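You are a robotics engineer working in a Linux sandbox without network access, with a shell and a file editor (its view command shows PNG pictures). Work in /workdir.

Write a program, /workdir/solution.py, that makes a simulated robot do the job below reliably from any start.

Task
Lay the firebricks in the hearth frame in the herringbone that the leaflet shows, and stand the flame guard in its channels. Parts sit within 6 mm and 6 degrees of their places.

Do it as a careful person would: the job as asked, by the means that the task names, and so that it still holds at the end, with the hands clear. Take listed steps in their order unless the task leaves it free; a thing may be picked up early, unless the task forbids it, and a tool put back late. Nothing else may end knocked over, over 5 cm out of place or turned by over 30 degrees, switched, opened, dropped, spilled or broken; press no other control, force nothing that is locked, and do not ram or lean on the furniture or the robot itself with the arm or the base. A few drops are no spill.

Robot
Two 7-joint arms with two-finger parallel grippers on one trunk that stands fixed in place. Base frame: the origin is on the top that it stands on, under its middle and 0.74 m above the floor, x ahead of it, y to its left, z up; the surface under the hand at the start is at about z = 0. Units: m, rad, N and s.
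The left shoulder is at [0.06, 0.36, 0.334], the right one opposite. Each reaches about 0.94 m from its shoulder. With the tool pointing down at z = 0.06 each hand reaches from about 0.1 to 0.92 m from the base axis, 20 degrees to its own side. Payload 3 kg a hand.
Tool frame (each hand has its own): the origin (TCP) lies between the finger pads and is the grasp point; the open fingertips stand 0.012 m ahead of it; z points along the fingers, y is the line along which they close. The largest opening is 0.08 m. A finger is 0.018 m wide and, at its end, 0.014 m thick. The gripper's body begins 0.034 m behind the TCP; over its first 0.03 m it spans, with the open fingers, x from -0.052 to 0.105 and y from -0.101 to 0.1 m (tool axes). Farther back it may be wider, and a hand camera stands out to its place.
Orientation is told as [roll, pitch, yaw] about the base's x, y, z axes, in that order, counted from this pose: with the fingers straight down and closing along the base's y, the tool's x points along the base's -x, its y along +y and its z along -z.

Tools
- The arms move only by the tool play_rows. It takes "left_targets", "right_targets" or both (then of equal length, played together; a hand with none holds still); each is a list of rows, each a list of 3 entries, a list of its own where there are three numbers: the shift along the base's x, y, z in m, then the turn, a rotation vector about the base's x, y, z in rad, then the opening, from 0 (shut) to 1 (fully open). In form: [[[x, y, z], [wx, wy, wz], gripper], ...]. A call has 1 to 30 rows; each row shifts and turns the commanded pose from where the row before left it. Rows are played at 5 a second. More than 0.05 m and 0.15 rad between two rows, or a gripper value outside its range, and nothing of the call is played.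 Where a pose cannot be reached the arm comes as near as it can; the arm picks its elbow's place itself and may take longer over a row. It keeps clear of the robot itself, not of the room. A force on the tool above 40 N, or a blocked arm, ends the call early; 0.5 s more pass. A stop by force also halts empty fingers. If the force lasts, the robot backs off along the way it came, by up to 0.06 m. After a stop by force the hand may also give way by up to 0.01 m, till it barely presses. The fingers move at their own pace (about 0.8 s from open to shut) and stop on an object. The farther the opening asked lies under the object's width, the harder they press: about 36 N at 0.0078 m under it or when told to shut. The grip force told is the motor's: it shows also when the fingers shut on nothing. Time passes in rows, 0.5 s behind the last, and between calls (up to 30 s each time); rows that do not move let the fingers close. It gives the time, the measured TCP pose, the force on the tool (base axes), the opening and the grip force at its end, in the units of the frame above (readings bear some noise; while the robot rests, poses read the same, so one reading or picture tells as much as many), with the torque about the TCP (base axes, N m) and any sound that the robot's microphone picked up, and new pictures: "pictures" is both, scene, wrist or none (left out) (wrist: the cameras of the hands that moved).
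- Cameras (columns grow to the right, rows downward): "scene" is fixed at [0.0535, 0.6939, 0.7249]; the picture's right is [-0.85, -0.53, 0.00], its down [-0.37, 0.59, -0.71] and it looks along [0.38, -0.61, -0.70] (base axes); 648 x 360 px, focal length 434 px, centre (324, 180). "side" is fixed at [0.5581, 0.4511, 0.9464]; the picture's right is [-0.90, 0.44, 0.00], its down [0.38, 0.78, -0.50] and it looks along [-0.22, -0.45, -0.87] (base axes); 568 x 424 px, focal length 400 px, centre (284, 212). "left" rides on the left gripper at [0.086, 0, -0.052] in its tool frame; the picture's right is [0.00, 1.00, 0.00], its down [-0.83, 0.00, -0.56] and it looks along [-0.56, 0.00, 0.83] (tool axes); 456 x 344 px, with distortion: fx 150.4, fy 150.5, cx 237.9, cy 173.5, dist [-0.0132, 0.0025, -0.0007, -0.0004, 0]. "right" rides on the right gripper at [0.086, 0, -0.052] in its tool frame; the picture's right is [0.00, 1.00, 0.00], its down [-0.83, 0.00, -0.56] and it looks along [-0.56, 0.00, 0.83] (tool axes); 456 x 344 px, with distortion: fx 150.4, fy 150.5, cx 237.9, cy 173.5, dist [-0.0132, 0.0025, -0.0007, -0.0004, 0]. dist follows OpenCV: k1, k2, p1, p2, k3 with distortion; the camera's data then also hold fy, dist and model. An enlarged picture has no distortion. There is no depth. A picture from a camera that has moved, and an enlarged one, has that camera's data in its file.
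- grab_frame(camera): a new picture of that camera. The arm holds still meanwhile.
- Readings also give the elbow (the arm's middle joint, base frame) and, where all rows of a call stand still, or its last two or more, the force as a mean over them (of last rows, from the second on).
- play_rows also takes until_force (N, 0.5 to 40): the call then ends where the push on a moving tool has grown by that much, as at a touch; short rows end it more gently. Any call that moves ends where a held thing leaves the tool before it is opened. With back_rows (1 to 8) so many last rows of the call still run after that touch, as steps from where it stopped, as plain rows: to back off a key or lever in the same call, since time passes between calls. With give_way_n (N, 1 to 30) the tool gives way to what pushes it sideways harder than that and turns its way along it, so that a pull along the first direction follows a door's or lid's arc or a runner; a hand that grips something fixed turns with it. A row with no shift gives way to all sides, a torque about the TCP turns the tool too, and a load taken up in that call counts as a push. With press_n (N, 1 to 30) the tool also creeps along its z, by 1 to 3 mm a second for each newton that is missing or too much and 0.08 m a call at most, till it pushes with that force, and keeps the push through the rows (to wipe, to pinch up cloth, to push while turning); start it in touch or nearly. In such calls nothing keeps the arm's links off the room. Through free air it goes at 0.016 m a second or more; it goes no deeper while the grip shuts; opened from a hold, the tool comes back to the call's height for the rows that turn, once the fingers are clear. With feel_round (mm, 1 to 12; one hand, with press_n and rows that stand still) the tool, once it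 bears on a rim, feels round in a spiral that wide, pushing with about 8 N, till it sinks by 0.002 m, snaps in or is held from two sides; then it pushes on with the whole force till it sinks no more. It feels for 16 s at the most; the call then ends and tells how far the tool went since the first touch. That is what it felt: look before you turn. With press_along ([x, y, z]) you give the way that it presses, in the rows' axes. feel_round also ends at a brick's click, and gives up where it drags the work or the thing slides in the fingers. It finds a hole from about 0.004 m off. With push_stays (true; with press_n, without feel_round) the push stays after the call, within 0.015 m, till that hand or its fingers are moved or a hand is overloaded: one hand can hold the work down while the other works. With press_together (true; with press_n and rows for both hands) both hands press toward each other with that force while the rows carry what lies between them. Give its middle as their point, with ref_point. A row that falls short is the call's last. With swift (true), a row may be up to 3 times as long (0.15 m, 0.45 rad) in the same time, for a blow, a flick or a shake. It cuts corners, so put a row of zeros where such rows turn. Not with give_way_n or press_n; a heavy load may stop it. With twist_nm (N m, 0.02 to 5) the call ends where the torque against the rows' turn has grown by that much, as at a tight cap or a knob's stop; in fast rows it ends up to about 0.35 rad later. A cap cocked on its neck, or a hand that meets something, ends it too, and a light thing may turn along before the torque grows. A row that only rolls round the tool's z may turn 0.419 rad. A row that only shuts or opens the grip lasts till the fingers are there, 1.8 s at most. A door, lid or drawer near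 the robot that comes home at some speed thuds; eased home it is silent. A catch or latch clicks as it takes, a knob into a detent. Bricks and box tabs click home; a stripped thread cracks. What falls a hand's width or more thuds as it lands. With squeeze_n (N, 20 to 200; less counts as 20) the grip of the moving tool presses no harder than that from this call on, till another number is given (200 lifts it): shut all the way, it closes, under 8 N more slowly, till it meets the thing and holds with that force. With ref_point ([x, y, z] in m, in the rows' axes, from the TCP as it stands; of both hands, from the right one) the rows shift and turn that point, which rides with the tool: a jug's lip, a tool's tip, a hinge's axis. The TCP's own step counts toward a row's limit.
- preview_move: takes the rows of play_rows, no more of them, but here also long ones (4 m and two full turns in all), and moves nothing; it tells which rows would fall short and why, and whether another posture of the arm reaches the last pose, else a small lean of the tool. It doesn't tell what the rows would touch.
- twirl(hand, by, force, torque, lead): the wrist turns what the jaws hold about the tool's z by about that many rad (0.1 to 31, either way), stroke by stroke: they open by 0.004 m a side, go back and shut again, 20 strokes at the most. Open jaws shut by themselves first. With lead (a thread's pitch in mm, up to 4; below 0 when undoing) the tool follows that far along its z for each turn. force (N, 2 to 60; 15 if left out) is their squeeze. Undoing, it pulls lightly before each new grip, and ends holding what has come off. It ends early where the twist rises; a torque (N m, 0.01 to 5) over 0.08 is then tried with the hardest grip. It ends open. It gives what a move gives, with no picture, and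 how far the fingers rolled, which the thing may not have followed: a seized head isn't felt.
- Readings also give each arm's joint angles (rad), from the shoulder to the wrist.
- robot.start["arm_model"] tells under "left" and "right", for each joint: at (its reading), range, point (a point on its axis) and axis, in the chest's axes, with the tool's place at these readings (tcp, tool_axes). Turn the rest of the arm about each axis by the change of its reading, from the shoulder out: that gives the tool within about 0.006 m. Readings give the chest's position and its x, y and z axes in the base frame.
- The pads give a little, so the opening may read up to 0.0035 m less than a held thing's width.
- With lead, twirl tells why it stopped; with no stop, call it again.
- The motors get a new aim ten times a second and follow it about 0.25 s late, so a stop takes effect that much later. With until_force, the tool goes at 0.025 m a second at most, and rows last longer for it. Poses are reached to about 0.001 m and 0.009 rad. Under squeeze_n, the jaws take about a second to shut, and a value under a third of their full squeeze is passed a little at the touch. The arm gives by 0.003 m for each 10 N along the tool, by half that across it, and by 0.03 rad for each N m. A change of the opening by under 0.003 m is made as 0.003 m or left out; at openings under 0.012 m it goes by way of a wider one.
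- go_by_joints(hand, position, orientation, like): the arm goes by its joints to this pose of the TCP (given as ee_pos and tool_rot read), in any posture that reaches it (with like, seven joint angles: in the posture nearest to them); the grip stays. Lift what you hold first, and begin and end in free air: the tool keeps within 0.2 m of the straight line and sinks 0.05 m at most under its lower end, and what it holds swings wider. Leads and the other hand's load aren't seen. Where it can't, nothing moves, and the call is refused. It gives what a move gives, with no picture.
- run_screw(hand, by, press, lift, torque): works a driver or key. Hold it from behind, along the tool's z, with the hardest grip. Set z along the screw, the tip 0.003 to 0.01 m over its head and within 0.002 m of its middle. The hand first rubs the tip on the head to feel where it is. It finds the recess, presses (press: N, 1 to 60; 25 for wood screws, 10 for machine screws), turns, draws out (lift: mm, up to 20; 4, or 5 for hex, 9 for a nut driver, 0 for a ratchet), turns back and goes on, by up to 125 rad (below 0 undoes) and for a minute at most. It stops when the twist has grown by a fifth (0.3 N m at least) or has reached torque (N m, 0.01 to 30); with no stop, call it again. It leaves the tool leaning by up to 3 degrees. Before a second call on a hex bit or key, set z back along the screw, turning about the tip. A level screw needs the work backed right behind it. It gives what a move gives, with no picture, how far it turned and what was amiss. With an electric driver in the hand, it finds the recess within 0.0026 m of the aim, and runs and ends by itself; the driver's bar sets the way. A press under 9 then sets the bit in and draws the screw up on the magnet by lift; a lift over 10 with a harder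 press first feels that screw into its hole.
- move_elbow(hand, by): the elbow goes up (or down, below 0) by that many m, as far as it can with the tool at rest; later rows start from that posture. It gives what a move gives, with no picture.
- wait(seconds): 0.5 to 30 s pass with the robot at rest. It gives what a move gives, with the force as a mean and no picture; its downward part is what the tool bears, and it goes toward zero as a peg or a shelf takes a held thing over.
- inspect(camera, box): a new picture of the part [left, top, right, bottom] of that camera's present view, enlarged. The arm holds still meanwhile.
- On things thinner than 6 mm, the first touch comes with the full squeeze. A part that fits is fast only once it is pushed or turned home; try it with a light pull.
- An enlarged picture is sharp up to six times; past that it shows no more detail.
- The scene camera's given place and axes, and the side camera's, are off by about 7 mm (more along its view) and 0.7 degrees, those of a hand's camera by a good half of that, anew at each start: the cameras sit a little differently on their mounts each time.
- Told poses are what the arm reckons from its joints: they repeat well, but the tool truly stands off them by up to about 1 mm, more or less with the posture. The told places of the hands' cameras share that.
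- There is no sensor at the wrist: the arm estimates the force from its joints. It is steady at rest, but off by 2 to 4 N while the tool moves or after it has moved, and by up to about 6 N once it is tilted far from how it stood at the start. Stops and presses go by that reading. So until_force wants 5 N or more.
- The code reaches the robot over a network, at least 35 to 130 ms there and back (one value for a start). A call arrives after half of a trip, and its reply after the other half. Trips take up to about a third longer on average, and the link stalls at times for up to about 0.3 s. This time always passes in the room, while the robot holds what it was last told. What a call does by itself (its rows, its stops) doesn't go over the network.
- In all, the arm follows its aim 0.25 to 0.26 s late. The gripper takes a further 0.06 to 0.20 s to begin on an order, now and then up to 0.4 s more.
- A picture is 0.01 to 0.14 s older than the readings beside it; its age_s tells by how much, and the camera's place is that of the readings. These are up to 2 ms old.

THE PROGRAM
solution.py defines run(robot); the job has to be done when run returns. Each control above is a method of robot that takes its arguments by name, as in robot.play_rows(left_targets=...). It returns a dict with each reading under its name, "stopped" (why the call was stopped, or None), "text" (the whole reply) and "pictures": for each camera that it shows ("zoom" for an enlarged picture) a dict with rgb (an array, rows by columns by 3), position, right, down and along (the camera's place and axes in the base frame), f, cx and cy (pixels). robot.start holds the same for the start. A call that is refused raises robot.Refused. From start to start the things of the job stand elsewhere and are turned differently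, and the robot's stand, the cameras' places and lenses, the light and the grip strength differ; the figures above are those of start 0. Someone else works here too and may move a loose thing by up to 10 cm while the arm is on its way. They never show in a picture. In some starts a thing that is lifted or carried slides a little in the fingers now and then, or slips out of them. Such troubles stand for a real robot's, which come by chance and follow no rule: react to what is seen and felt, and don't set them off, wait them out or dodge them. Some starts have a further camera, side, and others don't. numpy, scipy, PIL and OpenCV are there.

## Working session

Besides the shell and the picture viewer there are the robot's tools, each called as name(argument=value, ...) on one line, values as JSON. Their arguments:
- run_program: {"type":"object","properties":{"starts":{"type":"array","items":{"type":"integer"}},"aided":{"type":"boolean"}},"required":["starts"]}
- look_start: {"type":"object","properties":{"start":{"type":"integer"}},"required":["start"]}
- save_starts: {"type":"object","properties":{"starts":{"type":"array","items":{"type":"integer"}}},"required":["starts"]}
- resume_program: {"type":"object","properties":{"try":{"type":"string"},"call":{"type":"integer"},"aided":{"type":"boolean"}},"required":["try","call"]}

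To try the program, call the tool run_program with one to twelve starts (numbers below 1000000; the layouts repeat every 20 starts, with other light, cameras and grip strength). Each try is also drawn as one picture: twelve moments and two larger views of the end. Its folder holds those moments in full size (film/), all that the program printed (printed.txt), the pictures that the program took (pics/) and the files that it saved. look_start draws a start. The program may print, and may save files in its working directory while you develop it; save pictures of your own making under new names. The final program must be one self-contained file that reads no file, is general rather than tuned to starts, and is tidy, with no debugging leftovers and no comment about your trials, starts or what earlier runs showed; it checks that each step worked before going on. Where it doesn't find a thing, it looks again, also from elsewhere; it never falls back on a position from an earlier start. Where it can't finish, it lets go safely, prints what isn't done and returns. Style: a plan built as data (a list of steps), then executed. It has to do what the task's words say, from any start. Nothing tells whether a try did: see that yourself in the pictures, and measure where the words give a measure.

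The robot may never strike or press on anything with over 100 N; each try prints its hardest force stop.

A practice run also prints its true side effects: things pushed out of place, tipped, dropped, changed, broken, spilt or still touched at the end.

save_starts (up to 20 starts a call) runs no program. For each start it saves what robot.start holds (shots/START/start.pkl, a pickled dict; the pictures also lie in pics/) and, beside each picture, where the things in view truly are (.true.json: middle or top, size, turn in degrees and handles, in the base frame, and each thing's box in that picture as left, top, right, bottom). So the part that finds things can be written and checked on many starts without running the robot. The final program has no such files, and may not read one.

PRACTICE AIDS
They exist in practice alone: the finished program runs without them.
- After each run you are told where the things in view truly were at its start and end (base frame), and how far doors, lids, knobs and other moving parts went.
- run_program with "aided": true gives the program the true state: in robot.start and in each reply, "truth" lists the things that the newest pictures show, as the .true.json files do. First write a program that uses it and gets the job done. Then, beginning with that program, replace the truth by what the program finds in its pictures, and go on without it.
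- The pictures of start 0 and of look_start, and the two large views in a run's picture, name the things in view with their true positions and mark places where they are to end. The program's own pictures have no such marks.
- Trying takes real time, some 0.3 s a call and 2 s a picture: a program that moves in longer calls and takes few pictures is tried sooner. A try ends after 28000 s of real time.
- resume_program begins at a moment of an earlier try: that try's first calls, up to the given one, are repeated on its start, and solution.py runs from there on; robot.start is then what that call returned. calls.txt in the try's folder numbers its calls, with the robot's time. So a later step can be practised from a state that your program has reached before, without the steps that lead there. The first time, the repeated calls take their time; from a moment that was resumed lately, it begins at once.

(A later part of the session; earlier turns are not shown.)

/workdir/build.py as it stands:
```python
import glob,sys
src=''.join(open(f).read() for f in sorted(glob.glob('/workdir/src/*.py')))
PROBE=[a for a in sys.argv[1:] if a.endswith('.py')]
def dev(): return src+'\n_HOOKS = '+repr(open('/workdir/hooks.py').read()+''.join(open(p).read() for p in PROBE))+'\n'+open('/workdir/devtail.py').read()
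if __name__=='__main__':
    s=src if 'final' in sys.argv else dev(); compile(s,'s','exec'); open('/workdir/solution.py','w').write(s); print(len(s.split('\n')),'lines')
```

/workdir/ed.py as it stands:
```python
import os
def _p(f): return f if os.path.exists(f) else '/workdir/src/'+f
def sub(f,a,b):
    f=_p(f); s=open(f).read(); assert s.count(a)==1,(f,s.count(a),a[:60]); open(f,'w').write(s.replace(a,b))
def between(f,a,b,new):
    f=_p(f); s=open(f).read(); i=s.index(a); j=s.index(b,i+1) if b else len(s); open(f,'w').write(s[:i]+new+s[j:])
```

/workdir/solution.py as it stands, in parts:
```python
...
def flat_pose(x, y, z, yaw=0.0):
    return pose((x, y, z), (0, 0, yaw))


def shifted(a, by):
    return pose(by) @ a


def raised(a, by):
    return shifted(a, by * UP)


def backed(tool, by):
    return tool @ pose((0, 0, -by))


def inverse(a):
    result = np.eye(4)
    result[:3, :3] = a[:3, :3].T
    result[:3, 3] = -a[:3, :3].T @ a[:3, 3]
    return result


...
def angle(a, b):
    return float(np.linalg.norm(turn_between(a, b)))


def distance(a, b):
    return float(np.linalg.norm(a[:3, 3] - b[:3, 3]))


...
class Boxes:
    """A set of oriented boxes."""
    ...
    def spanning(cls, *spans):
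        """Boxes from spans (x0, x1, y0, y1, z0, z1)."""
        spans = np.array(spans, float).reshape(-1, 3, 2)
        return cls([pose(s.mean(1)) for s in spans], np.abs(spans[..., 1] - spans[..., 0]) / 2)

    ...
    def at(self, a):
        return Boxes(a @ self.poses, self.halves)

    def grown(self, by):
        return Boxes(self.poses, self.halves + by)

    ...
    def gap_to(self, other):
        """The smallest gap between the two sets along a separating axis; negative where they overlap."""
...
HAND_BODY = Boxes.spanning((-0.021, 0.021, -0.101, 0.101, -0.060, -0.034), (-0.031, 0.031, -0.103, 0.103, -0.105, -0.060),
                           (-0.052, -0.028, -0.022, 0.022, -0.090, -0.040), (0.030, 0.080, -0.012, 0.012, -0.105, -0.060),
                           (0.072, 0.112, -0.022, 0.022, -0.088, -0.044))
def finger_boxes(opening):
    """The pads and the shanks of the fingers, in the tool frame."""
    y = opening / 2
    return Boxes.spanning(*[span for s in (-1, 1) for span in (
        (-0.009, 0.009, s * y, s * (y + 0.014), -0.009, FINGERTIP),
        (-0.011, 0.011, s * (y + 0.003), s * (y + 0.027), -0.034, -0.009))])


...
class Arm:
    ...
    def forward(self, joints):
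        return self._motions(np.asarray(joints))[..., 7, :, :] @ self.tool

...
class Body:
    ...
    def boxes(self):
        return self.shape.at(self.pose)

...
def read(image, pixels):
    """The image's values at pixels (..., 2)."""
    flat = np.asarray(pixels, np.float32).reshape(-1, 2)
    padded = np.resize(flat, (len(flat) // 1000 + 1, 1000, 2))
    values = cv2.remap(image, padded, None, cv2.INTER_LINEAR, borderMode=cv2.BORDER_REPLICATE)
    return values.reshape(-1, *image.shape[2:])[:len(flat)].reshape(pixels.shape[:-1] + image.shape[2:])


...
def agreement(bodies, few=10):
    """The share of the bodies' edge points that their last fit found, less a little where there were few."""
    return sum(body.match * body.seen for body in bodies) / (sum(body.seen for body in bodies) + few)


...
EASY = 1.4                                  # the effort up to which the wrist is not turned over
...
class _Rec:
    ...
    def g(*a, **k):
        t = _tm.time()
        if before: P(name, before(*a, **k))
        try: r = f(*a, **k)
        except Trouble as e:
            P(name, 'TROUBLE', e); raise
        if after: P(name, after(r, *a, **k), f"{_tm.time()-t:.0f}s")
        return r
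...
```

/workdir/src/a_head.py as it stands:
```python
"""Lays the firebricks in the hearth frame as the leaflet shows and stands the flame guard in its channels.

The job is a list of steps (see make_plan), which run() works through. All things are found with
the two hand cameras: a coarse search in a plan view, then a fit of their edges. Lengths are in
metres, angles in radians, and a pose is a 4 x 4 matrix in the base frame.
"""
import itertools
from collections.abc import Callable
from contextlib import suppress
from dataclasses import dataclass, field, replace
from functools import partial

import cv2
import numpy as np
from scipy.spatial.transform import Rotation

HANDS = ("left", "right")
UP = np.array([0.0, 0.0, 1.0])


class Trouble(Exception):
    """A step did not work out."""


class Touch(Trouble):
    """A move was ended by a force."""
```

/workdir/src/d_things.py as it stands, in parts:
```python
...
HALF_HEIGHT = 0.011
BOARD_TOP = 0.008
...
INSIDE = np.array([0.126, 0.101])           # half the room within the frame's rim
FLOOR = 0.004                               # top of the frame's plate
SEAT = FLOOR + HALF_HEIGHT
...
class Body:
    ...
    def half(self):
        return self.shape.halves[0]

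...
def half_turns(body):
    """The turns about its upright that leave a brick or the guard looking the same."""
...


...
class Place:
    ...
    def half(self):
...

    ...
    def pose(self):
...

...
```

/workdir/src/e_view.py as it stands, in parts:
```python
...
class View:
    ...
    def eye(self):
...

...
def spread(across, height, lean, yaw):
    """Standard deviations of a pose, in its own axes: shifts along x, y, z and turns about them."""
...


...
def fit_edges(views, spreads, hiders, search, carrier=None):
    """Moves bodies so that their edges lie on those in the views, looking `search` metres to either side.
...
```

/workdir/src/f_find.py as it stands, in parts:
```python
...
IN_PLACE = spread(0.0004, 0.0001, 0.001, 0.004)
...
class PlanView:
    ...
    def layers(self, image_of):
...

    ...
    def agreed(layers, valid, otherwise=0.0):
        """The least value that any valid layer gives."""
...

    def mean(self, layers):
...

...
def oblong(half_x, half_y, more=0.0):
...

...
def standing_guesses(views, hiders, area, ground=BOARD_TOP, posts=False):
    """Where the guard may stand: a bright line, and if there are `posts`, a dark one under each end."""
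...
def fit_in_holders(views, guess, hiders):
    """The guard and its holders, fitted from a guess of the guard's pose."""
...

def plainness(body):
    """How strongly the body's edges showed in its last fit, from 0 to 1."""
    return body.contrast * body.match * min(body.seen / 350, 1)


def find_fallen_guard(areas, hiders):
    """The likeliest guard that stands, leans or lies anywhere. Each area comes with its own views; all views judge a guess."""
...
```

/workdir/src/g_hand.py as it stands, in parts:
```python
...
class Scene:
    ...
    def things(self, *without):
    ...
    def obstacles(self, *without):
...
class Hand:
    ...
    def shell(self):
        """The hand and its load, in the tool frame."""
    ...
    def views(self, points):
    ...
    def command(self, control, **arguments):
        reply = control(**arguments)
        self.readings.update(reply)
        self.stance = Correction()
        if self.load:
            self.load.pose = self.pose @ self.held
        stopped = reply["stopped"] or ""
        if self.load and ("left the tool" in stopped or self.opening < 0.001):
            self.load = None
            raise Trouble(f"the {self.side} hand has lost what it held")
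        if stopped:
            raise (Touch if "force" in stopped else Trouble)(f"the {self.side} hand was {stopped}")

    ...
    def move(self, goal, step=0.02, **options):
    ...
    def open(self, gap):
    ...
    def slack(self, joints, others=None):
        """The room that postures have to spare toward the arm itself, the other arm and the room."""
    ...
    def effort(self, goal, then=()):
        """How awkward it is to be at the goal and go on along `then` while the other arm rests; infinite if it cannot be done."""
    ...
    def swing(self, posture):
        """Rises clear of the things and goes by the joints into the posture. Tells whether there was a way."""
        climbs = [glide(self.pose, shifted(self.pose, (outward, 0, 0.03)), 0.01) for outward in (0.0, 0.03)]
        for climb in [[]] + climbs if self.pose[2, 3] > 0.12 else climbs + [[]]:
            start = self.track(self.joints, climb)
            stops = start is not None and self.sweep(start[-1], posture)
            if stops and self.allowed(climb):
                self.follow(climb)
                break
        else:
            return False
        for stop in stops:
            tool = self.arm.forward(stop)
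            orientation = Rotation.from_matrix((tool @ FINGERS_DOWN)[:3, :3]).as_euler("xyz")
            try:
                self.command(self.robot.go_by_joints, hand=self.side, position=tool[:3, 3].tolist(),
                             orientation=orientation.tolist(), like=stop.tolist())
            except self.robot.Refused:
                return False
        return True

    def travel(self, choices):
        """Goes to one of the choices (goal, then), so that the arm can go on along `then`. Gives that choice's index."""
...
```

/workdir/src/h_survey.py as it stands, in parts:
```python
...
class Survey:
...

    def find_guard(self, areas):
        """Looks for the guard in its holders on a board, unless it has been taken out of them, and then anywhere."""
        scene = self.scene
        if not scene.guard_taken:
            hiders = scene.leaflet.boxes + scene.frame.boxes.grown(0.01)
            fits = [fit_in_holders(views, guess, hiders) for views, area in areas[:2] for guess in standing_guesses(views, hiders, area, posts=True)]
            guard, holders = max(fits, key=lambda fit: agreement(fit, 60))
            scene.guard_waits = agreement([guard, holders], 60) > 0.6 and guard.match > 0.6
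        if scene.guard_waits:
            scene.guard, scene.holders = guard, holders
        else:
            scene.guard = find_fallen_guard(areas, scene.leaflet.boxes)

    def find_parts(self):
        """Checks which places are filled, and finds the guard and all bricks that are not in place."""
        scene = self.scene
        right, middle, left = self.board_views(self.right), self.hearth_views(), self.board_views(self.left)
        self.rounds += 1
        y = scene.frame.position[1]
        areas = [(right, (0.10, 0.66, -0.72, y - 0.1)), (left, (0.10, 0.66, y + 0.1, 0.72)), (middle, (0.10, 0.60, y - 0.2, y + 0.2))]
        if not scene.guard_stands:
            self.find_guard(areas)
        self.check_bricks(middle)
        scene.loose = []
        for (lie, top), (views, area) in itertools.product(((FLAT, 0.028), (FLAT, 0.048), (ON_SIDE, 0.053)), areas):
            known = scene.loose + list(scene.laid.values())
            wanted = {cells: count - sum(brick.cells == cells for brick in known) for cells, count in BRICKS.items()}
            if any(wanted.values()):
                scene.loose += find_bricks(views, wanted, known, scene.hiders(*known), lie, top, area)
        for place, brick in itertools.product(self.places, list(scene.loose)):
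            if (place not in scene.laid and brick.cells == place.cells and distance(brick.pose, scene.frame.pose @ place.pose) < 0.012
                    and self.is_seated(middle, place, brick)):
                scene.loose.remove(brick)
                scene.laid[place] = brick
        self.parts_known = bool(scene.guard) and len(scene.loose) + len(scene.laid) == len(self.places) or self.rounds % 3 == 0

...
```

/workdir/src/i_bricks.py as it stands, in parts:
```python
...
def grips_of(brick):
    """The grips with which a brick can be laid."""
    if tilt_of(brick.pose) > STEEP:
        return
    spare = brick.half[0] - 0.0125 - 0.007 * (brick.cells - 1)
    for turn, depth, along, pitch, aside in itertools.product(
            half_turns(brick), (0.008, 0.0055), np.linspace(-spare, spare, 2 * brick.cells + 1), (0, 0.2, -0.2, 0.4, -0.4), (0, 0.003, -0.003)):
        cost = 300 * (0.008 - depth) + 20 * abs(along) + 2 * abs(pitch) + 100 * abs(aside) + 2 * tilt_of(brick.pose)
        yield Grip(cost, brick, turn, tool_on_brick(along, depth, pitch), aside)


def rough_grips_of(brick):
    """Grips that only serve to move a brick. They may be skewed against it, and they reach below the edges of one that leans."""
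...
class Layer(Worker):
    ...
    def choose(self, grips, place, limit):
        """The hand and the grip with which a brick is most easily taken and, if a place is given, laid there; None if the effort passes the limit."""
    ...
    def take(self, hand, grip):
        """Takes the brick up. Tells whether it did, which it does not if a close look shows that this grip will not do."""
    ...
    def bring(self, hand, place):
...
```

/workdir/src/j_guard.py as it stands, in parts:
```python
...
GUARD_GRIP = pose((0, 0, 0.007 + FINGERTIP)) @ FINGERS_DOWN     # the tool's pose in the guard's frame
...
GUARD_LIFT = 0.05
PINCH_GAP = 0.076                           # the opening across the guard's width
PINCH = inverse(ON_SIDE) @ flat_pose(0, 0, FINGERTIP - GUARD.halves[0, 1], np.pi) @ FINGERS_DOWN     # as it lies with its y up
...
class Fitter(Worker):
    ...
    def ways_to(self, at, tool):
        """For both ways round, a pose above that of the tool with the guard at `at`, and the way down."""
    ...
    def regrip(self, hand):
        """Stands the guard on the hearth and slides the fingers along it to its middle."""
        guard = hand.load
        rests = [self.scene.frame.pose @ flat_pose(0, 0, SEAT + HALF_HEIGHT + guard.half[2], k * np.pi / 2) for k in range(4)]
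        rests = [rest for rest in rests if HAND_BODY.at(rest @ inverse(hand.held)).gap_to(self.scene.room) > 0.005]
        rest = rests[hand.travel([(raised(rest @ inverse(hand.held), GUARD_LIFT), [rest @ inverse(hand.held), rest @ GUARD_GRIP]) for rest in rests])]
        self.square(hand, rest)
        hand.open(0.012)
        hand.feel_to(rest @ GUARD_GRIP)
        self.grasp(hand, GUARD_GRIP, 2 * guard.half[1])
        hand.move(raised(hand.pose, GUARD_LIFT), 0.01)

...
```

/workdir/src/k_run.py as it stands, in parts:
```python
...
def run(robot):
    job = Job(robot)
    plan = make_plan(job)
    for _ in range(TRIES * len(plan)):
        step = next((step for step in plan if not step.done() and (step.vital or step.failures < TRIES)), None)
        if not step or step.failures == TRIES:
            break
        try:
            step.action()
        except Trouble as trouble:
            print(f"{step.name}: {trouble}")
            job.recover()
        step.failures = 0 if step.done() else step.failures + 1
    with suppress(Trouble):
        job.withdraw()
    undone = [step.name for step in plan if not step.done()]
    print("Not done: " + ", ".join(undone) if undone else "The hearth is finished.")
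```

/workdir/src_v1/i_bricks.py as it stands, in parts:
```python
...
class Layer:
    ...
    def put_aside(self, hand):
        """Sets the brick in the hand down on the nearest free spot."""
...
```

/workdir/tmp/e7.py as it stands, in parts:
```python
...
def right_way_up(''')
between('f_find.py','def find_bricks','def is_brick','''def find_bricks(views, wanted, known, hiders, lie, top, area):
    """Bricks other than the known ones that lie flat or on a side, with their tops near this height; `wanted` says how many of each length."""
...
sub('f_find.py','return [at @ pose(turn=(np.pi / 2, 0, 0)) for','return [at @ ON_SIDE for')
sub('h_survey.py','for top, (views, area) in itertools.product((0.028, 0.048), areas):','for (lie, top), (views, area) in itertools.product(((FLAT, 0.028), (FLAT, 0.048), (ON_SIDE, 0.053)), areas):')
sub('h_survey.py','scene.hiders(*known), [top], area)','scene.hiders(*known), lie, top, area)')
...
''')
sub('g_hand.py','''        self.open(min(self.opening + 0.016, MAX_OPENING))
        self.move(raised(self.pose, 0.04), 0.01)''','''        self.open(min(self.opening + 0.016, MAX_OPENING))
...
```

```bash
cd /workdir && python sc.py 042; ls runs/042_start62 runs/042_start62/film; ls runs/042_start62/pics | tail -4; cat sc.py; python -m pyflakes --version; cat hooks.py | cut -c1-170
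```

```text
042_start62 OK  cells 20 max 1.8mm 1deg z0 guard [0.6 0.  0. ] calls 107 t 1152 The hearth is finished.
runs/042_start62:
calls.txt
film
film.png
log.pkl
out.txt
pics
printed.txt
solution.py

runs/042_start62/film:
00_0s.png
01_41s.png
02_86s.png
03_135s.png
04_195s.png
05_271s.png
06_376s.png
07_522s.png
08_683s.png
09_855s.png
10_1027s.png
11_1153s.png
934_zoom.json
934_zoom.png
935_zoom.json
935_zoom.png
"""End-state errors from the last truth in aided logs: python sc.py 018"""
import sys,glob,pickle,numpy as np
def score(T):
    f=next(t for t in T if t['name']=='hearth frame'); a=np.radians(f['yaw']); R=np.array([[np.cos(a),np.sin(a)],[-np.sin(a),np.cos(a)]])
    g=[t for t in T if t['name']=='flame guard']
    best=None
    for s in (1,-1):
        loc=lambda t:s*R@(np.array(t['centre'][:2])-f['centre'][:2])+(0,0.009)
        errs=[];cells=set()
        for t in T:
            if t['name'] in('long firebrick','square firebrick'):
                p=loc(t); d=(t['yaw']-f['yaw']+45)%90-45; k=round((t['yaw']-f['yaw']-d)/90)%2
                n=np.array([1,1]) if 'square' in t['name'] else np.array([(2,1),(1,2)][k])
                c=np.round(p/0.05+(2.5,2)-n/2); e=p-(c+n/2-(2.5,2))*0.05
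                cells|={(c[0]+i,c[1]+j) for i in range(n[0]) for j in range(n[1]) if 0<=c[0]+i<5 and 0<=c[1]+j<4}
                errs.append((np.hypot(*e)*1000,abs(d),abs(t['centre'][2]-0.015)*1000,t['tilt']))
        ge=g and (np.linalg.norm(np.r_[loc(g[0])-(0,0.115),g[0]['centre'][2]-0.034])*1000,abs((g[0]['yaw']-f['yaw']+90)%180-90),g[0]['tilt'])
        r=(np.mean(errs,0)[0],np.max(errs,0),len(errs),len(cells),ge)
        if best is None or r[0]<best[0]: best=r
    return best
if __name__=='__main__':
  for d in sorted(glob.glob(f'runs/{sys.argv[1]}_start*'),key=lambda d:int(d.split('start')[1])):
    s,l=pickle.load(open(d+'/log.pkl','rb'))
    Ts=[c[2]['truth'] for c in l if not isinstance(c[2],str) and c[2].get('truth')]
    T=next((T for T in Ts[::-1] if sum('firebrick' in t['name'] and 'leaflet' not in t['name'] for t in T)>=12 and any(t['name']=='hearth frame' for t in T)),None)
    if T is None: print(d,'no truth'); continue
    m,mx,n,c,g=score(T); ok=c==20 and mx[0]<6 and mx[1]<6 and mx[2]<3 and g and g[0]<6
    clock=next(c[2]['clock'] for c in l[::-1] if not isinstance(c[2],str) and 'clock' in c[2])
    print(d[5:],'OK ' if ok else 'BAD',f'cells {c} max {mx[0]:.1f}mm {mx[1]:.0f}deg z{mx[2]:.0f} guard',g and np.round(g,1),f'calls {len(l)} t {clock:.0f}', open(d+'/printed.txt').read().strip().split('\n')[-1][:40])
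_hook(Survey, 'read_leaflet', lambda r, s: _b(s.scene.leaflet))
_hook(Survey, 'find_frame', lambda r, s: _b(s.scene.frame))
_hook(Survey, 'calibrate', lambda r, s, h: f"{h.side} {h.mount.pose[:3,3]*1000} {turn_between(np.eye(4),h.mount.pose)*1000} {_b(s.scene.frame)} leaflet {_fmt(s.scene.leaf
_hook(Survey, 'find_parts', lambda r, s: f"laid {len(s.scene.laid)} loose {len(s.scene.loose)} wall {s.scene.wall:.3f} guard {s.scene.guard and _b(s.scene.guard)}\n" + '\
_hook(Survey, 'follow_hearth', lambda r, s, v: _b(s.scene.frame))
_hook(Survey, 'is_seated', lambda r, s, v, p, b: f"{r} off{_fmt(inverse(s.scene.frame.pose @ p.pose) @ b.pose)} {_b(b)}")
_hook(Layer, 'bring')
_hook(Layer, 'lay', before=lambda s, p: f"==== {p}")
_hook(Layer, 'choose', lambda r, s, *a, **k: r and f"{'ROUGH ' if not a[1] else ''}{'HARD ' if a[2]>9 else ''}{r[0].side} cost {r[1].cost:.2f} room {s.room_for(r[1])*1000
_hook(Layer, 'take', lambda r, s, h, g: f"{r} opening {h.opening} q{h.joints}")
_hook(Layer, 'check_hold', lambda r, s, h, v: f"tool-in-brick {_fmt(inverse(h.held))} {_b(h.load)}")
_hook(Layer, 'aim', lambda r, s, p, j: f"{(inverse(s.scene.frame.pose) @ r[0])[:2,3]*1000 - p.centre*1000} free {r[1]}")
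_hook(Layer, 'let_in', lambda r, h, a, se, d: f"drop {d*1000:.1f} miss {(h.pose[:3,3]-raised(se,d)[:3,3])*1000} {turn_between(se,h.pose)*1000} F{h.readings[h.side+'_wrist
_hook(Worker, 'put_aside', lambda r, s, h: _fmt(h.pose))
_hook(Hand, 'swing', lambda r, h, q: f"{r} {h.side} -> {q} off {np.abs(h.joints-q).max():.3f}")
_hook(Survey, 'measure_guard', lambda r, s, v: f"{_b(s.scene.guard)} waits {s.scene.guard_waits}")
_hook(Survey, 'find_guard', lambda r, s, a: f"{s.scene.guard and _b(s.scene.guard)} waits {s.scene.guard_waits} truth {[(t['centre'],t['yaw'],t['tilt'],t['foot_top_z']) f
_hook(Fitter, 'pick_up', lambda r, s, h, *a: f"{h.side} {h.opening} {_fmt(inverse(h.held))}")
_hook(Fitter, 'hand_over', lambda r, s, g, t: f"{t.side} {_fmt(t.pose)} {_b(s.scene.guard)}")
_hook(Fitter, 'regrip', lambda r, s, h: f"{_b(s.scene.guard)}")
_hook(Fitter, 'grasp', lambda r, s, h, g, w: f"{h.side} {h.opening} {_fmt(h.pose)} F{h.readings[h.side+'_wrist_force']}")
_hook(Survey, 'guard_stands', lambda r, s, h: f"{r} off {_fmt(inverse(s.scene.frame.pose @ GUARD_IN_FRAME) @ s.scene.guard.pose)} {_b(s.scene.guard)}")
_hook(Fitter, 'take', lambda r, s, h: f"{h.side} {h.opening} {_b(s.scene.guard)} q{h.joints}")
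_hook(Fitter, 'square', lambda r, h, rest: f"{_fmt(inverse(h.held))} {_b(h.load)}")
_hook(Fitter, 'let_in', lambda r, h, seat, end: f"{_fmt(inverse(seat) @ h.load.pose)} {_b(h.load)}")
_hook(Hand, 'touch', lambda r, h, *a: f"{r} short {(h.pose[:3,3]-a[0][:3,3])*1000} F{h.readings[h.side+'_wrist_force']} {h.load and _b(h.load)}")
_hook(Layer, 'pull_frame', lambda r, s: _b(s.scene.frame), before=lambda s: s.lack_of_room())
_hook(Worker, 'drag', lambda r, s, b: f"{s.drags[-1]*1000} {len(b)} choices")
python3.13: No module named pyflakes
```

```bash
cd /workdir && python - <<'E'
from ed import *
between('h_survey.py','    def find_guard(self, areas):','    def find_parts(self):','''    def find_guard(self, areas):
        """Looks for the guard in its holders on a board, unless it has been taken out of them, and then anywhere."""
        scene = self.scene
        waiting = None if scene.guard_taken else find_waiting_guard(areas[:2], scene.leaflet.boxes + scene.frame.boxes.grown(0.01))
        scene.guard_waits = waiting is not None
        scene.guard, scene.holders = waiting or (find_fallen_guard(areas, scene.leaflet.boxes), scene.holders)

''')
sub('f_find.py','''def plainness(body):''','''def find_waiting_guard(areas, hiders):
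    """The guard and the holders in which it stands; None if there are none. Each area comes with its own views."""
    fits = [fit_in_holders(views, guess, hiders) for views, area in areas for guess in standing_guesses(views, hiders, area, posts=True)]
    guard, holders = best = max(fits, key=lambda fit: agreement(fit, 60))
    return best if agreement(best, 60) > 0.6 and guard.match > 0.6 else None


def plainness(body):''')
sub('f_find.py','guard, holders = best = max(fits, key=lambda fit: agreement(fit, 60))\n    return best if agreement(best, 60) > 0.6 and guard.match > 0.6 else None','guard, holders = max(fits, key=lambda fit: agreement(fit, 60))\n    return (guard, holders) if agreement([guard, holders], 60) > 0.6 and guard.match > 0.6 else None')
sub('a_head.py','''    """A move was ended by a force."""
''','''    """A move was ended by a force."""


class Refusal(Trouble):
    """The robot would not make a move."""
''')
sub('g_hand.py','''        reply = control(**arguments)
''','''        try:
            reply = control(**arguments)
        except self.robot.Refused as refusal:
            raise Refusal(f"the {self.side} arm refuses a move: {refusal}") from refusal
''')
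sub('g_hand.py','''            except self.robot.Refused:
                return False''','''            except Refusal:
                return False''')
sub('k_run.py','''        except Trouble as trouble:
            print(f"{step.name}: {trouble}")''','''        except Exception as trouble:        # whatever went wrong, the hands have to be freed
            print(f"{step.name}: {trouble}")''')
E
python build.py final; python - <<'E'
import ast,re,collections
s=open('/workdir/solution.py').read(); t=ast.parse(s)
words=collections.Counter(re.findall(r'[A-Za-z_]\w*',re.sub(r'""".*?"""|#.*','',s,flags=re.S if False else 0)))
defs=set()
for n in ast.walk(t):
    if isinstance(n,(ast.FunctionDef,ast.ClassDef)): defs.add(n.name)
    if isinstance(n,ast.Name) and isinstance(n.ctx,ast.Store): defs.add(n.id)
    if isinstance(n,ast.Attribute) and isinstance(n.ctx,ast.Store): defs.add(n.attr)
    if isinstance(n,ast.alias): defs.add(n.asname or n.name)
loads=collections.Counter([n.id for n in ast.walk(t) if isinstance(n,ast.Name) and isinstance(n.ctx,ast.Load)]+[n.attr for n in ast.walk(t) if isinstance(n,ast.Attribute) and isinstance(n.ctx,ast.Load)])
print('unused',[d for d in defs if not loads[d]])
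for f in ast.walk(t):
    if isinstance(f,ast.FunctionDef):
        st={n.id for n in ast.walk(f) if isinstance(n,ast.Name) and isinstance(n.ctx,ast.Store)}|{a.arg for a in f.args.args}
        ld={n.id for n in ast.walk(f) if isinstance(n,ast.Name) and isinstance(n.ctx,ast.Load)}
        u=st-ld-{'_','self','cls'}
        if u: print(f.name,u)
L=s.split('\n'); print(sum(len(l)>140 for l in L),sum(len(l)>130 for l in L),sum(len(l)>120 for l in L),max(map(len,L)))
E
```

```text
2124 lines
unused ['_', '__init__', 'run', '__len__', '__add__', '__str__']
22 56 128 161
```

```bash
cd /workdir && awk 'length>140 {print FILENAME":"FNR": "$0}' src/*.py
```

```text
src/d_things.py:14: RIM = Boxes.spanning(*[span for s in (-1, 1) for x, y, more, z in ((0.126, 0.101, 0.003, (FLOOR, 0.013)), (0.128, 0.103, 0.002, (0.013, 0.016)))
src/d_things.py:26: SIDE_WALL, BACK_WALL = Boxes.spanning((-0.5, 1, -0.3, 0, 0, 1.5)), Boxes.spanning((0.18, 0.5, -1, 1, 0, 1.5))    # the latter from the leaflet
src/e_view.py:133:         score = ~darker * (1 - inner) * np.minimum(contrast / 0.3, 1) * np.minimum(np.roll(rgb, -flank, 1).mean(2) / (0.55 * view.bright), 1) ** 2
src/f_find.py:106:         terms += [(dark, 1.0, ends, []), (dark, -1.0, oblong(0.08, 0.01), []), (high.agreed(high.layers(clay), high.shown), -1.0, oblong(0.11, 0.003), [])]
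src/f_find.py:143:     for (views, area), ground, guesser in itertools.product(areas, (0.004, 0.016, FLOOR + 2 * HALF_HEIGHT), (standing_guesses, lying_guesses)):
src/f_find.py:171:     """Bricks other than the known ones that lie flat or on a side, with their tops near this height; `wanted` says how many of each length."""
src/g_hand.py:236:             return self.slack(between).min() > least_slack and all(shell.at(tool).gap_to(things) > least_gap for tool in self.arm.forward(between))
src/h_survey.py:68:                 fit_edges(views, {frame: spread(search / 2, 0.001, 0.003, 3 * search), **{brick: IN_PLACE for brick in bricks}}, hiders, search, frame)
src/h_survey.py:205:         """Fits the brick to the views, and tells whether it lies flat at its place. One that was seen to do so gets the benefit of a doubt."""
src/h_survey.py:212:             leaning = [seat @ pose((0, 0, lift), 0.15 * np.array(axis)) for lift, axis in ((y, (1, 0, 0)), (y, (-1, 0, 0)), (x, (0, 1, 0)), (x, (0, -1, 0)))]
src/i_bricks.py:49:             half_turns(brick), (0.008, 0.0055), np.linspace(-spare, spare, 2 * brick.cells + 1), (0, 0.2, -0.2, 0.4, -0.4), (0, 0.003, -0.003)):
src/i_bricks.py:86:         for group, target, limit in ((fitting, place, EASY), (bricks, None, EASY), (fitting, place, np.inf), (bricks, None, np.inf), (neighbours, None, np.inf)):
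src/i_bricks.py:87:             choice = self.choose([grip for brick in group for grip in (*grips_of(brick), *(() if target else rough_grips_of(brick)))], target, limit)
src/i_bricks.py:128:         """The hand and the grip with which a brick is most easily taken and, if a place is given, laid there; None if the effort passes the limit."""
src/i_bricks.py:138:                 setbacks = sum(0.7 * (1 + (angle(tool, old) < 0.15)) for other, old in self.tried if other is hand and distance(tool, old) < 0.04)
src/i_bricks.py:275:         rims = [scene.frame.pose @ flat_pose(0, 0, 0, k * np.pi / 2) @ pose((0, INSIDE[1 - k % 2] + 0.002, BOARD_TOP + 0.001)) for k in range(4)]
src/j_guard.py:27:             hand = min(self.hands, key=lambda hand: sum(min(hand.effort(*way) for way in self.ways_to(at, GUARD_GRIP)) for at in (guard.pose, self.seat)))
src/j_guard.py:72:             room = min(HAND_BODY.at(tool).gap_to(scene.obstacles(guard)), finger_boxes(PINCH_GAP).at(backed(tool, 0.002)).gap_to(scene.things(guard)))
src/j_guard.py:75:             return hand.effort(backed(tool, GUARD_LIFT), [tool]) + 20 * pinch[0, 3] + sum(distance(tool, old) < 0.02 for _, old in self.tried)
src/j_guard.py:77:         choices = itertools.product(self.hands, (np.eye(4), pose(turn=(0, np.pi, 0))), [shifted(PINCH, (along, 0, 0)) for along in (0, 0.015, 0.03)])
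src/j_guard.py:124:         rest = rests[hand.travel([(raised(rest @ inverse(hand.held), GUARD_LIFT), [rest @ inverse(hand.held), rest @ GUARD_GRIP]) for rest in rests])]
src/k_run.py:63:         *[Step(f"calibrate the {hand.side} camera", lambda hand=hand: hand.calibrated, partial(survey.calibrate, hand), vital=True) for hand in job.hands],
```

```bash
cd /workdir && python - <<'E'
from ed import *
sub('d_things.py','''RIM = Boxes.spanning(*[span for s in (-1, 1) for x, y, more, z in ((0.126, 0.101, 0.003, (FLOOR, 0.013)), (0.128, 0.103, 0.002, (0.013, 0.016)))
''','''RIM_STEPS = ((0.126, 0.101, 0.003, (FLOOR, 0.013)), (0.128, 0.103, 0.002, (0.013, 0.016)))      # inner x and y, thickness, heights
RIM = Boxes.spanning(*[span for s in (-1, 1) for x, y, more, z in RIM_STEPS
''')
sub('d_things.py','''SIDE_WALL, BACK_WALL = Boxes.spanning((-0.5, 1, -0.3, 0, 0, 1.5)), Boxes.spanning((0.18, 0.5, -1, 1, 0, 1.5))    # the latter from the leaflet
''','''SIDE_WALL = Boxes.spanning((-0.5, 1, -0.3, 0, 0, 1.5))          # from its face
BACK_WALL = Boxes.spanning((0.18, 0.5, -1, 1, 0, 1.5))          # from the leaflet
''')
sub('e_view.py','''        score = ~darker * (1 - inner) * np.minimum(contrast / 0.3, 1) * np.minimum(np.roll(rgb, -flank, 1).mean(2) / (0.55 * view.bright), 1) ** 2
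''','''        bright_beyond = np.minimum(np.roll(rgb, -flank, 1).mean(2) / (0.55 * view.bright), 1)
        score = ~darker * (1 - inner) * np.minimum(contrast / 0.3, 1) * bright_beyond ** 2
''')
sub('f_find.py','''        terms += [(dark, 1.0, ends, []), (dark, -1.0, oblong(0.08, 0.01), []), (high.agreed(high.layers(clay), high.shown), -1.0, oblong(0.11, 0.003), [])]
''','''        red = high.agreed(high.layers(clay), high.shown)
        terms += [(dark, 1.0, ends, []), (dark, -1.0, oblong(0.08, 0.01), []), (red, -1.0, oblong(0.11, 0.003), [])]
''')
sub('f_find.py','''    for (views, area), ground, guesser in itertools.product(areas, (0.004, 0.016, FLOOR + 2 * HALF_HEIGHT), (standing_guesses, lying_guesses)):
''','''    grounds = 0.004, 0.016, FLOOR + 2 * HALF_HEIGHT
    for (views, area), ground, guesser in itertools.product(areas, grounds, (standing_guesses, lying_guesses)):
''')
sub('f_find.py','''    """Bricks other than the known ones that lie flat or on a side, with their tops near this height; `wanted` says how many of each length."""
''','''    """Bricks other than the known ones that lie flat or on a side, with their tops near this height.

    `wanted` says how many of each length are missing.
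    """
''')
sub('g_hand.py','''            return self.slack(between).min() > least_slack and all(shell.at(tool).gap_to(things) > least_gap for tool in self.arm.forward(between))
''','''            return (self.slack(between).min() > least_slack
                    and all(shell.at(tool).gap_to(things) > least_gap for tool in self.arm.forward(between)))
''')
sub('h_survey.py','''                fit_edges(views, {frame: spread(search / 2, 0.001, 0.003, 3 * search), **{brick: IN_PLACE for brick in bricks}}, hiders, search, frame)
''','''                spreads = {frame: spread(search / 2, 0.001, 0.003, 3 * search), **dict.fromkeys(bricks, IN_PLACE)}
                fit_edges(views, spreads, hiders, search, frame)
''')
sub('h_survey.py','''        """Fits the brick to the views, and tells whether it lies flat at its place. One that was seen to do so gets the benefit of a doubt."""
''','''        """Fits the brick to the views and tells whether it lies flat at its place. One that did before gets the benefit of a doubt."""
''')
sub('h_survey.py','''            leaning = [seat @ pose((0, 0, lift), 0.15 * np.array(axis)) for lift, axis in ((y, (1, 0, 0)), (y, (-1, 0, 0)), (x, (0, 1, 0)), (x, (0, -1, 0)))]
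''','''            leaning = [seat @ pose((0, 0, lift), lean * axis) for lift, axis in zip((y, x), np.eye(3)) for lean in (0.15, -0.15)]
''')
sub('i_bricks.py','''    for turn, depth, along, pitch, aside in itertools.product(
            half_turns(brick), (0.008, 0.0055), np.linspace(-spare, spare, 2 * brick.cells + 1), (0, 0.2, -0.2, 0.4, -0.4), (0, 0.003, -0.003)):
''','''    spots = np.linspace(-spare, spare, 2 * brick.cells + 1)
    for turn, depth, along, pitch, aside in itertools.product(
            half_turns(brick), (0.008, 0.0055), spots, (0, 0.2, -0.2, 0.4, -0.4), (0, 0.003, -0.003)):
''')
sub('i_bricks.py','''        for group, target, limit in ((fitting, place, EASY), (bricks, None, EASY), (fitting, place, np.inf), (bricks, None, np.inf), (neighbours, None, np.inf)):
            choice = self.choose([grip for brick in group for grip in (*grips_of(brick), *(() if target else rough_grips_of(brick)))], target, limit)
            if choice:
                hand, grip = choice
                if self.take(hand, grip):
                    self.bring(hand, place) if target else self.put_aside(hand)
                return
''','''        for group, target, limit in ((fitting, place, EASY), (bricks, None, EASY), (fitting, place, np.inf), (bricks, None, np.inf),
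                                     (neighbours, None, np.inf)):
            grips = [grip for brick in group for grip in (*grips_of(brick), *(() if target else rough_grips_of(brick)))]
            if choice := self.choose(grips, target, limit):
                hand, grip = choice
                taken = self.take(hand, grip)
                if taken and target:
                    self.bring(hand, place)
                elif taken:
                    self.put_aside(hand)
                return
''')
sub('i_bricks.py','''        """The hand and the grip with which a brick is most easily taken and, if a place is given, laid there; None if the effort passes the limit."""
''','''        """The hand and grip that most easily take a brick and lay it at the place, if one is given; None if the effort passes the limit."""
''')
sub('i_bricks.py','''                setbacks = sum(0.7 * (1 + (angle(tool, old) < 0.15)) for other, old in self.tried if other is hand and distance(tool, old) < 0.04)
''','''                setbacks = sum(0.7 * (1 + (angle(tool, old) < 0.15))
                               for other, old in self.tried if other is hand and distance(tool, old) < 0.04)
''')
sub('i_bricks.py','''        rims = [scene.frame.pose @ flat_pose(0, 0, 0, k * np.pi / 2) @ pose((0, INSIDE[1 - k % 2] + 0.002, BOARD_TOP + 0.001)) for k in range(4)]
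''','''        rims = [scene.frame.pose @ flat_pose(0, 0, 0, k * np.pi / 2) @ pose((0, INSIDE[1 - k % 2] + 0.002, BOARD_TOP + 0.001))
                for k in range(4)]
''')
sub('j_guard.py','''            hand = min(self.hands, key=lambda hand: sum(min(hand.effort(*way) for way in self.ways_to(at, GUARD_GRIP)) for at in (guard.pose, self.seat)))
''','''            ends = [self.ways_to(at, GUARD_GRIP) for at in (guard.pose, self.seat)]
            hand = min(self.hands, key=lambda hand: sum(min(hand.effort(*way) for way in ways) for ways in ends))
''')
sub('j_guard.py','''            room = min(HAND_BODY.at(tool).gap_to(scene.obstacles(guard)), finger_boxes(PINCH_GAP).at(backed(tool, 0.002)).gap_to(scene.things(guard)))
            if room < 0 or sum(distance(tool, old) < 0.04 for _, old in self.tried) > 1:
                return np.inf
            return hand.effort(backed(tool, GUARD_LIFT), [tool]) + 20 * pinch[0, 3] + sum(distance(tool, old) < 0.02 for _, old in self.tried)

        choices = itertools.product(self.hands, (np.eye(4), pose(turn=(0, np.pi, 0))), [shifted(PINCH, (along, 0, 0)) for along in (0, 0.015, 0.03)])
''','''            room = min(HAND_BODY.at(tool).gap_to(scene.obstacles(guard)),
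                       finger_boxes(PINCH_GAP).at(backed(tool, 0.002)).gap_to(scene.things(guard)))
            from_tried = np.array([distance(tool, old) for _, old in self.tried])
            if room < 0 or (from_tried < 0.04).sum() > 1:
                return np.inf
            return hand.effort(backed(tool, GUARD_LIFT), [tool]) + 20 * pinch[0, 3] + (from_tried < 0.02).sum()

        pinches = [shifted(PINCH, (along, 0, 0)) for along in (0, 0.015, 0.03)]
        choices = itertools.product(self.hands, (np.eye(4), pose(turn=(0, np.pi, 0))), pinches)
''')
sub('j_guard.py','''        guard = hand.load
        rests = [self.scene.frame.pose @ flat_pose(0, 0, SEAT + HALF_HEIGHT + guard.half[2], k * np.pi / 2) for k in range(4)]
        rests = [rest for rest in rests if HAND_BODY.at(rest @ inverse(hand.held)).gap_to(self.scene.room) > 0.005]
        rest = rests[hand.travel([(raised(rest @ inverse(hand.held), GUARD_LIFT), [rest @ inverse(hand.held), rest @ GUARD_GRIP]) for rest in rests])]
''','''        guard, tool = hand.load, inverse(hand.held)
        rests = [self.scene.frame.pose @ flat_pose(0, 0, SEAT + HALF_HEIGHT + guard.half[2], k * np.pi / 2) for k in range(4)]
        rests = [rest for rest in rests if HAND_BODY.at(rest @ tool).gap_to(self.scene.room) > 0.005]
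        rest = rests[hand.travel([(raised(rest @ tool, GUARD_LIFT), [rest @ tool, rest @ GUARD_GRIP]) for rest in rests])]
''')
sub('k_run.py','''lambda hand=hand: hand.calibrated, partial(survey.calibrate, hand), vital=True) for hand in job.hands],''','''lambda hand=hand: hand.calibrated, partial(survey.calibrate, hand), vital=True)
          for hand in job.hands],''')
E
awk 'length>140 {print FILENAME":"FNR": "$0}' src/*.py; python build.py final; python -c "
import runpy; g=runpy.run_path('solution.py'); print(len(g['RIM']))"; python tmp/t83.py 040_start65 | tail -4; grep -n -i -E "trial|start [0-9]|debug|earlier run|truth" solution.py
```

```text
2146 lines
8
040_start65 364 (1, 2, 1, 2) true False was False now False [-3.3 -7.8 -6.3] 7 1.0 263
040_start65 643 (0, 3, 1, 1) true False was False now False [-0.   1.1 -4.6] 9 0.96 141
040_start65 673 (0, 3, 1, 1) true False was False now False [ 0.   1.1 -4.1] 9 0.99 137
63 rms [0.82, 0.59, 0.42] [0.98, 0.99, 1.0, 1.0] 7.6074090003967285
```

```bash
cd /workdir && cp solution.py tmp/final_v1.py && python build.py tmp/stress.py
```

```text
2205 lines
```

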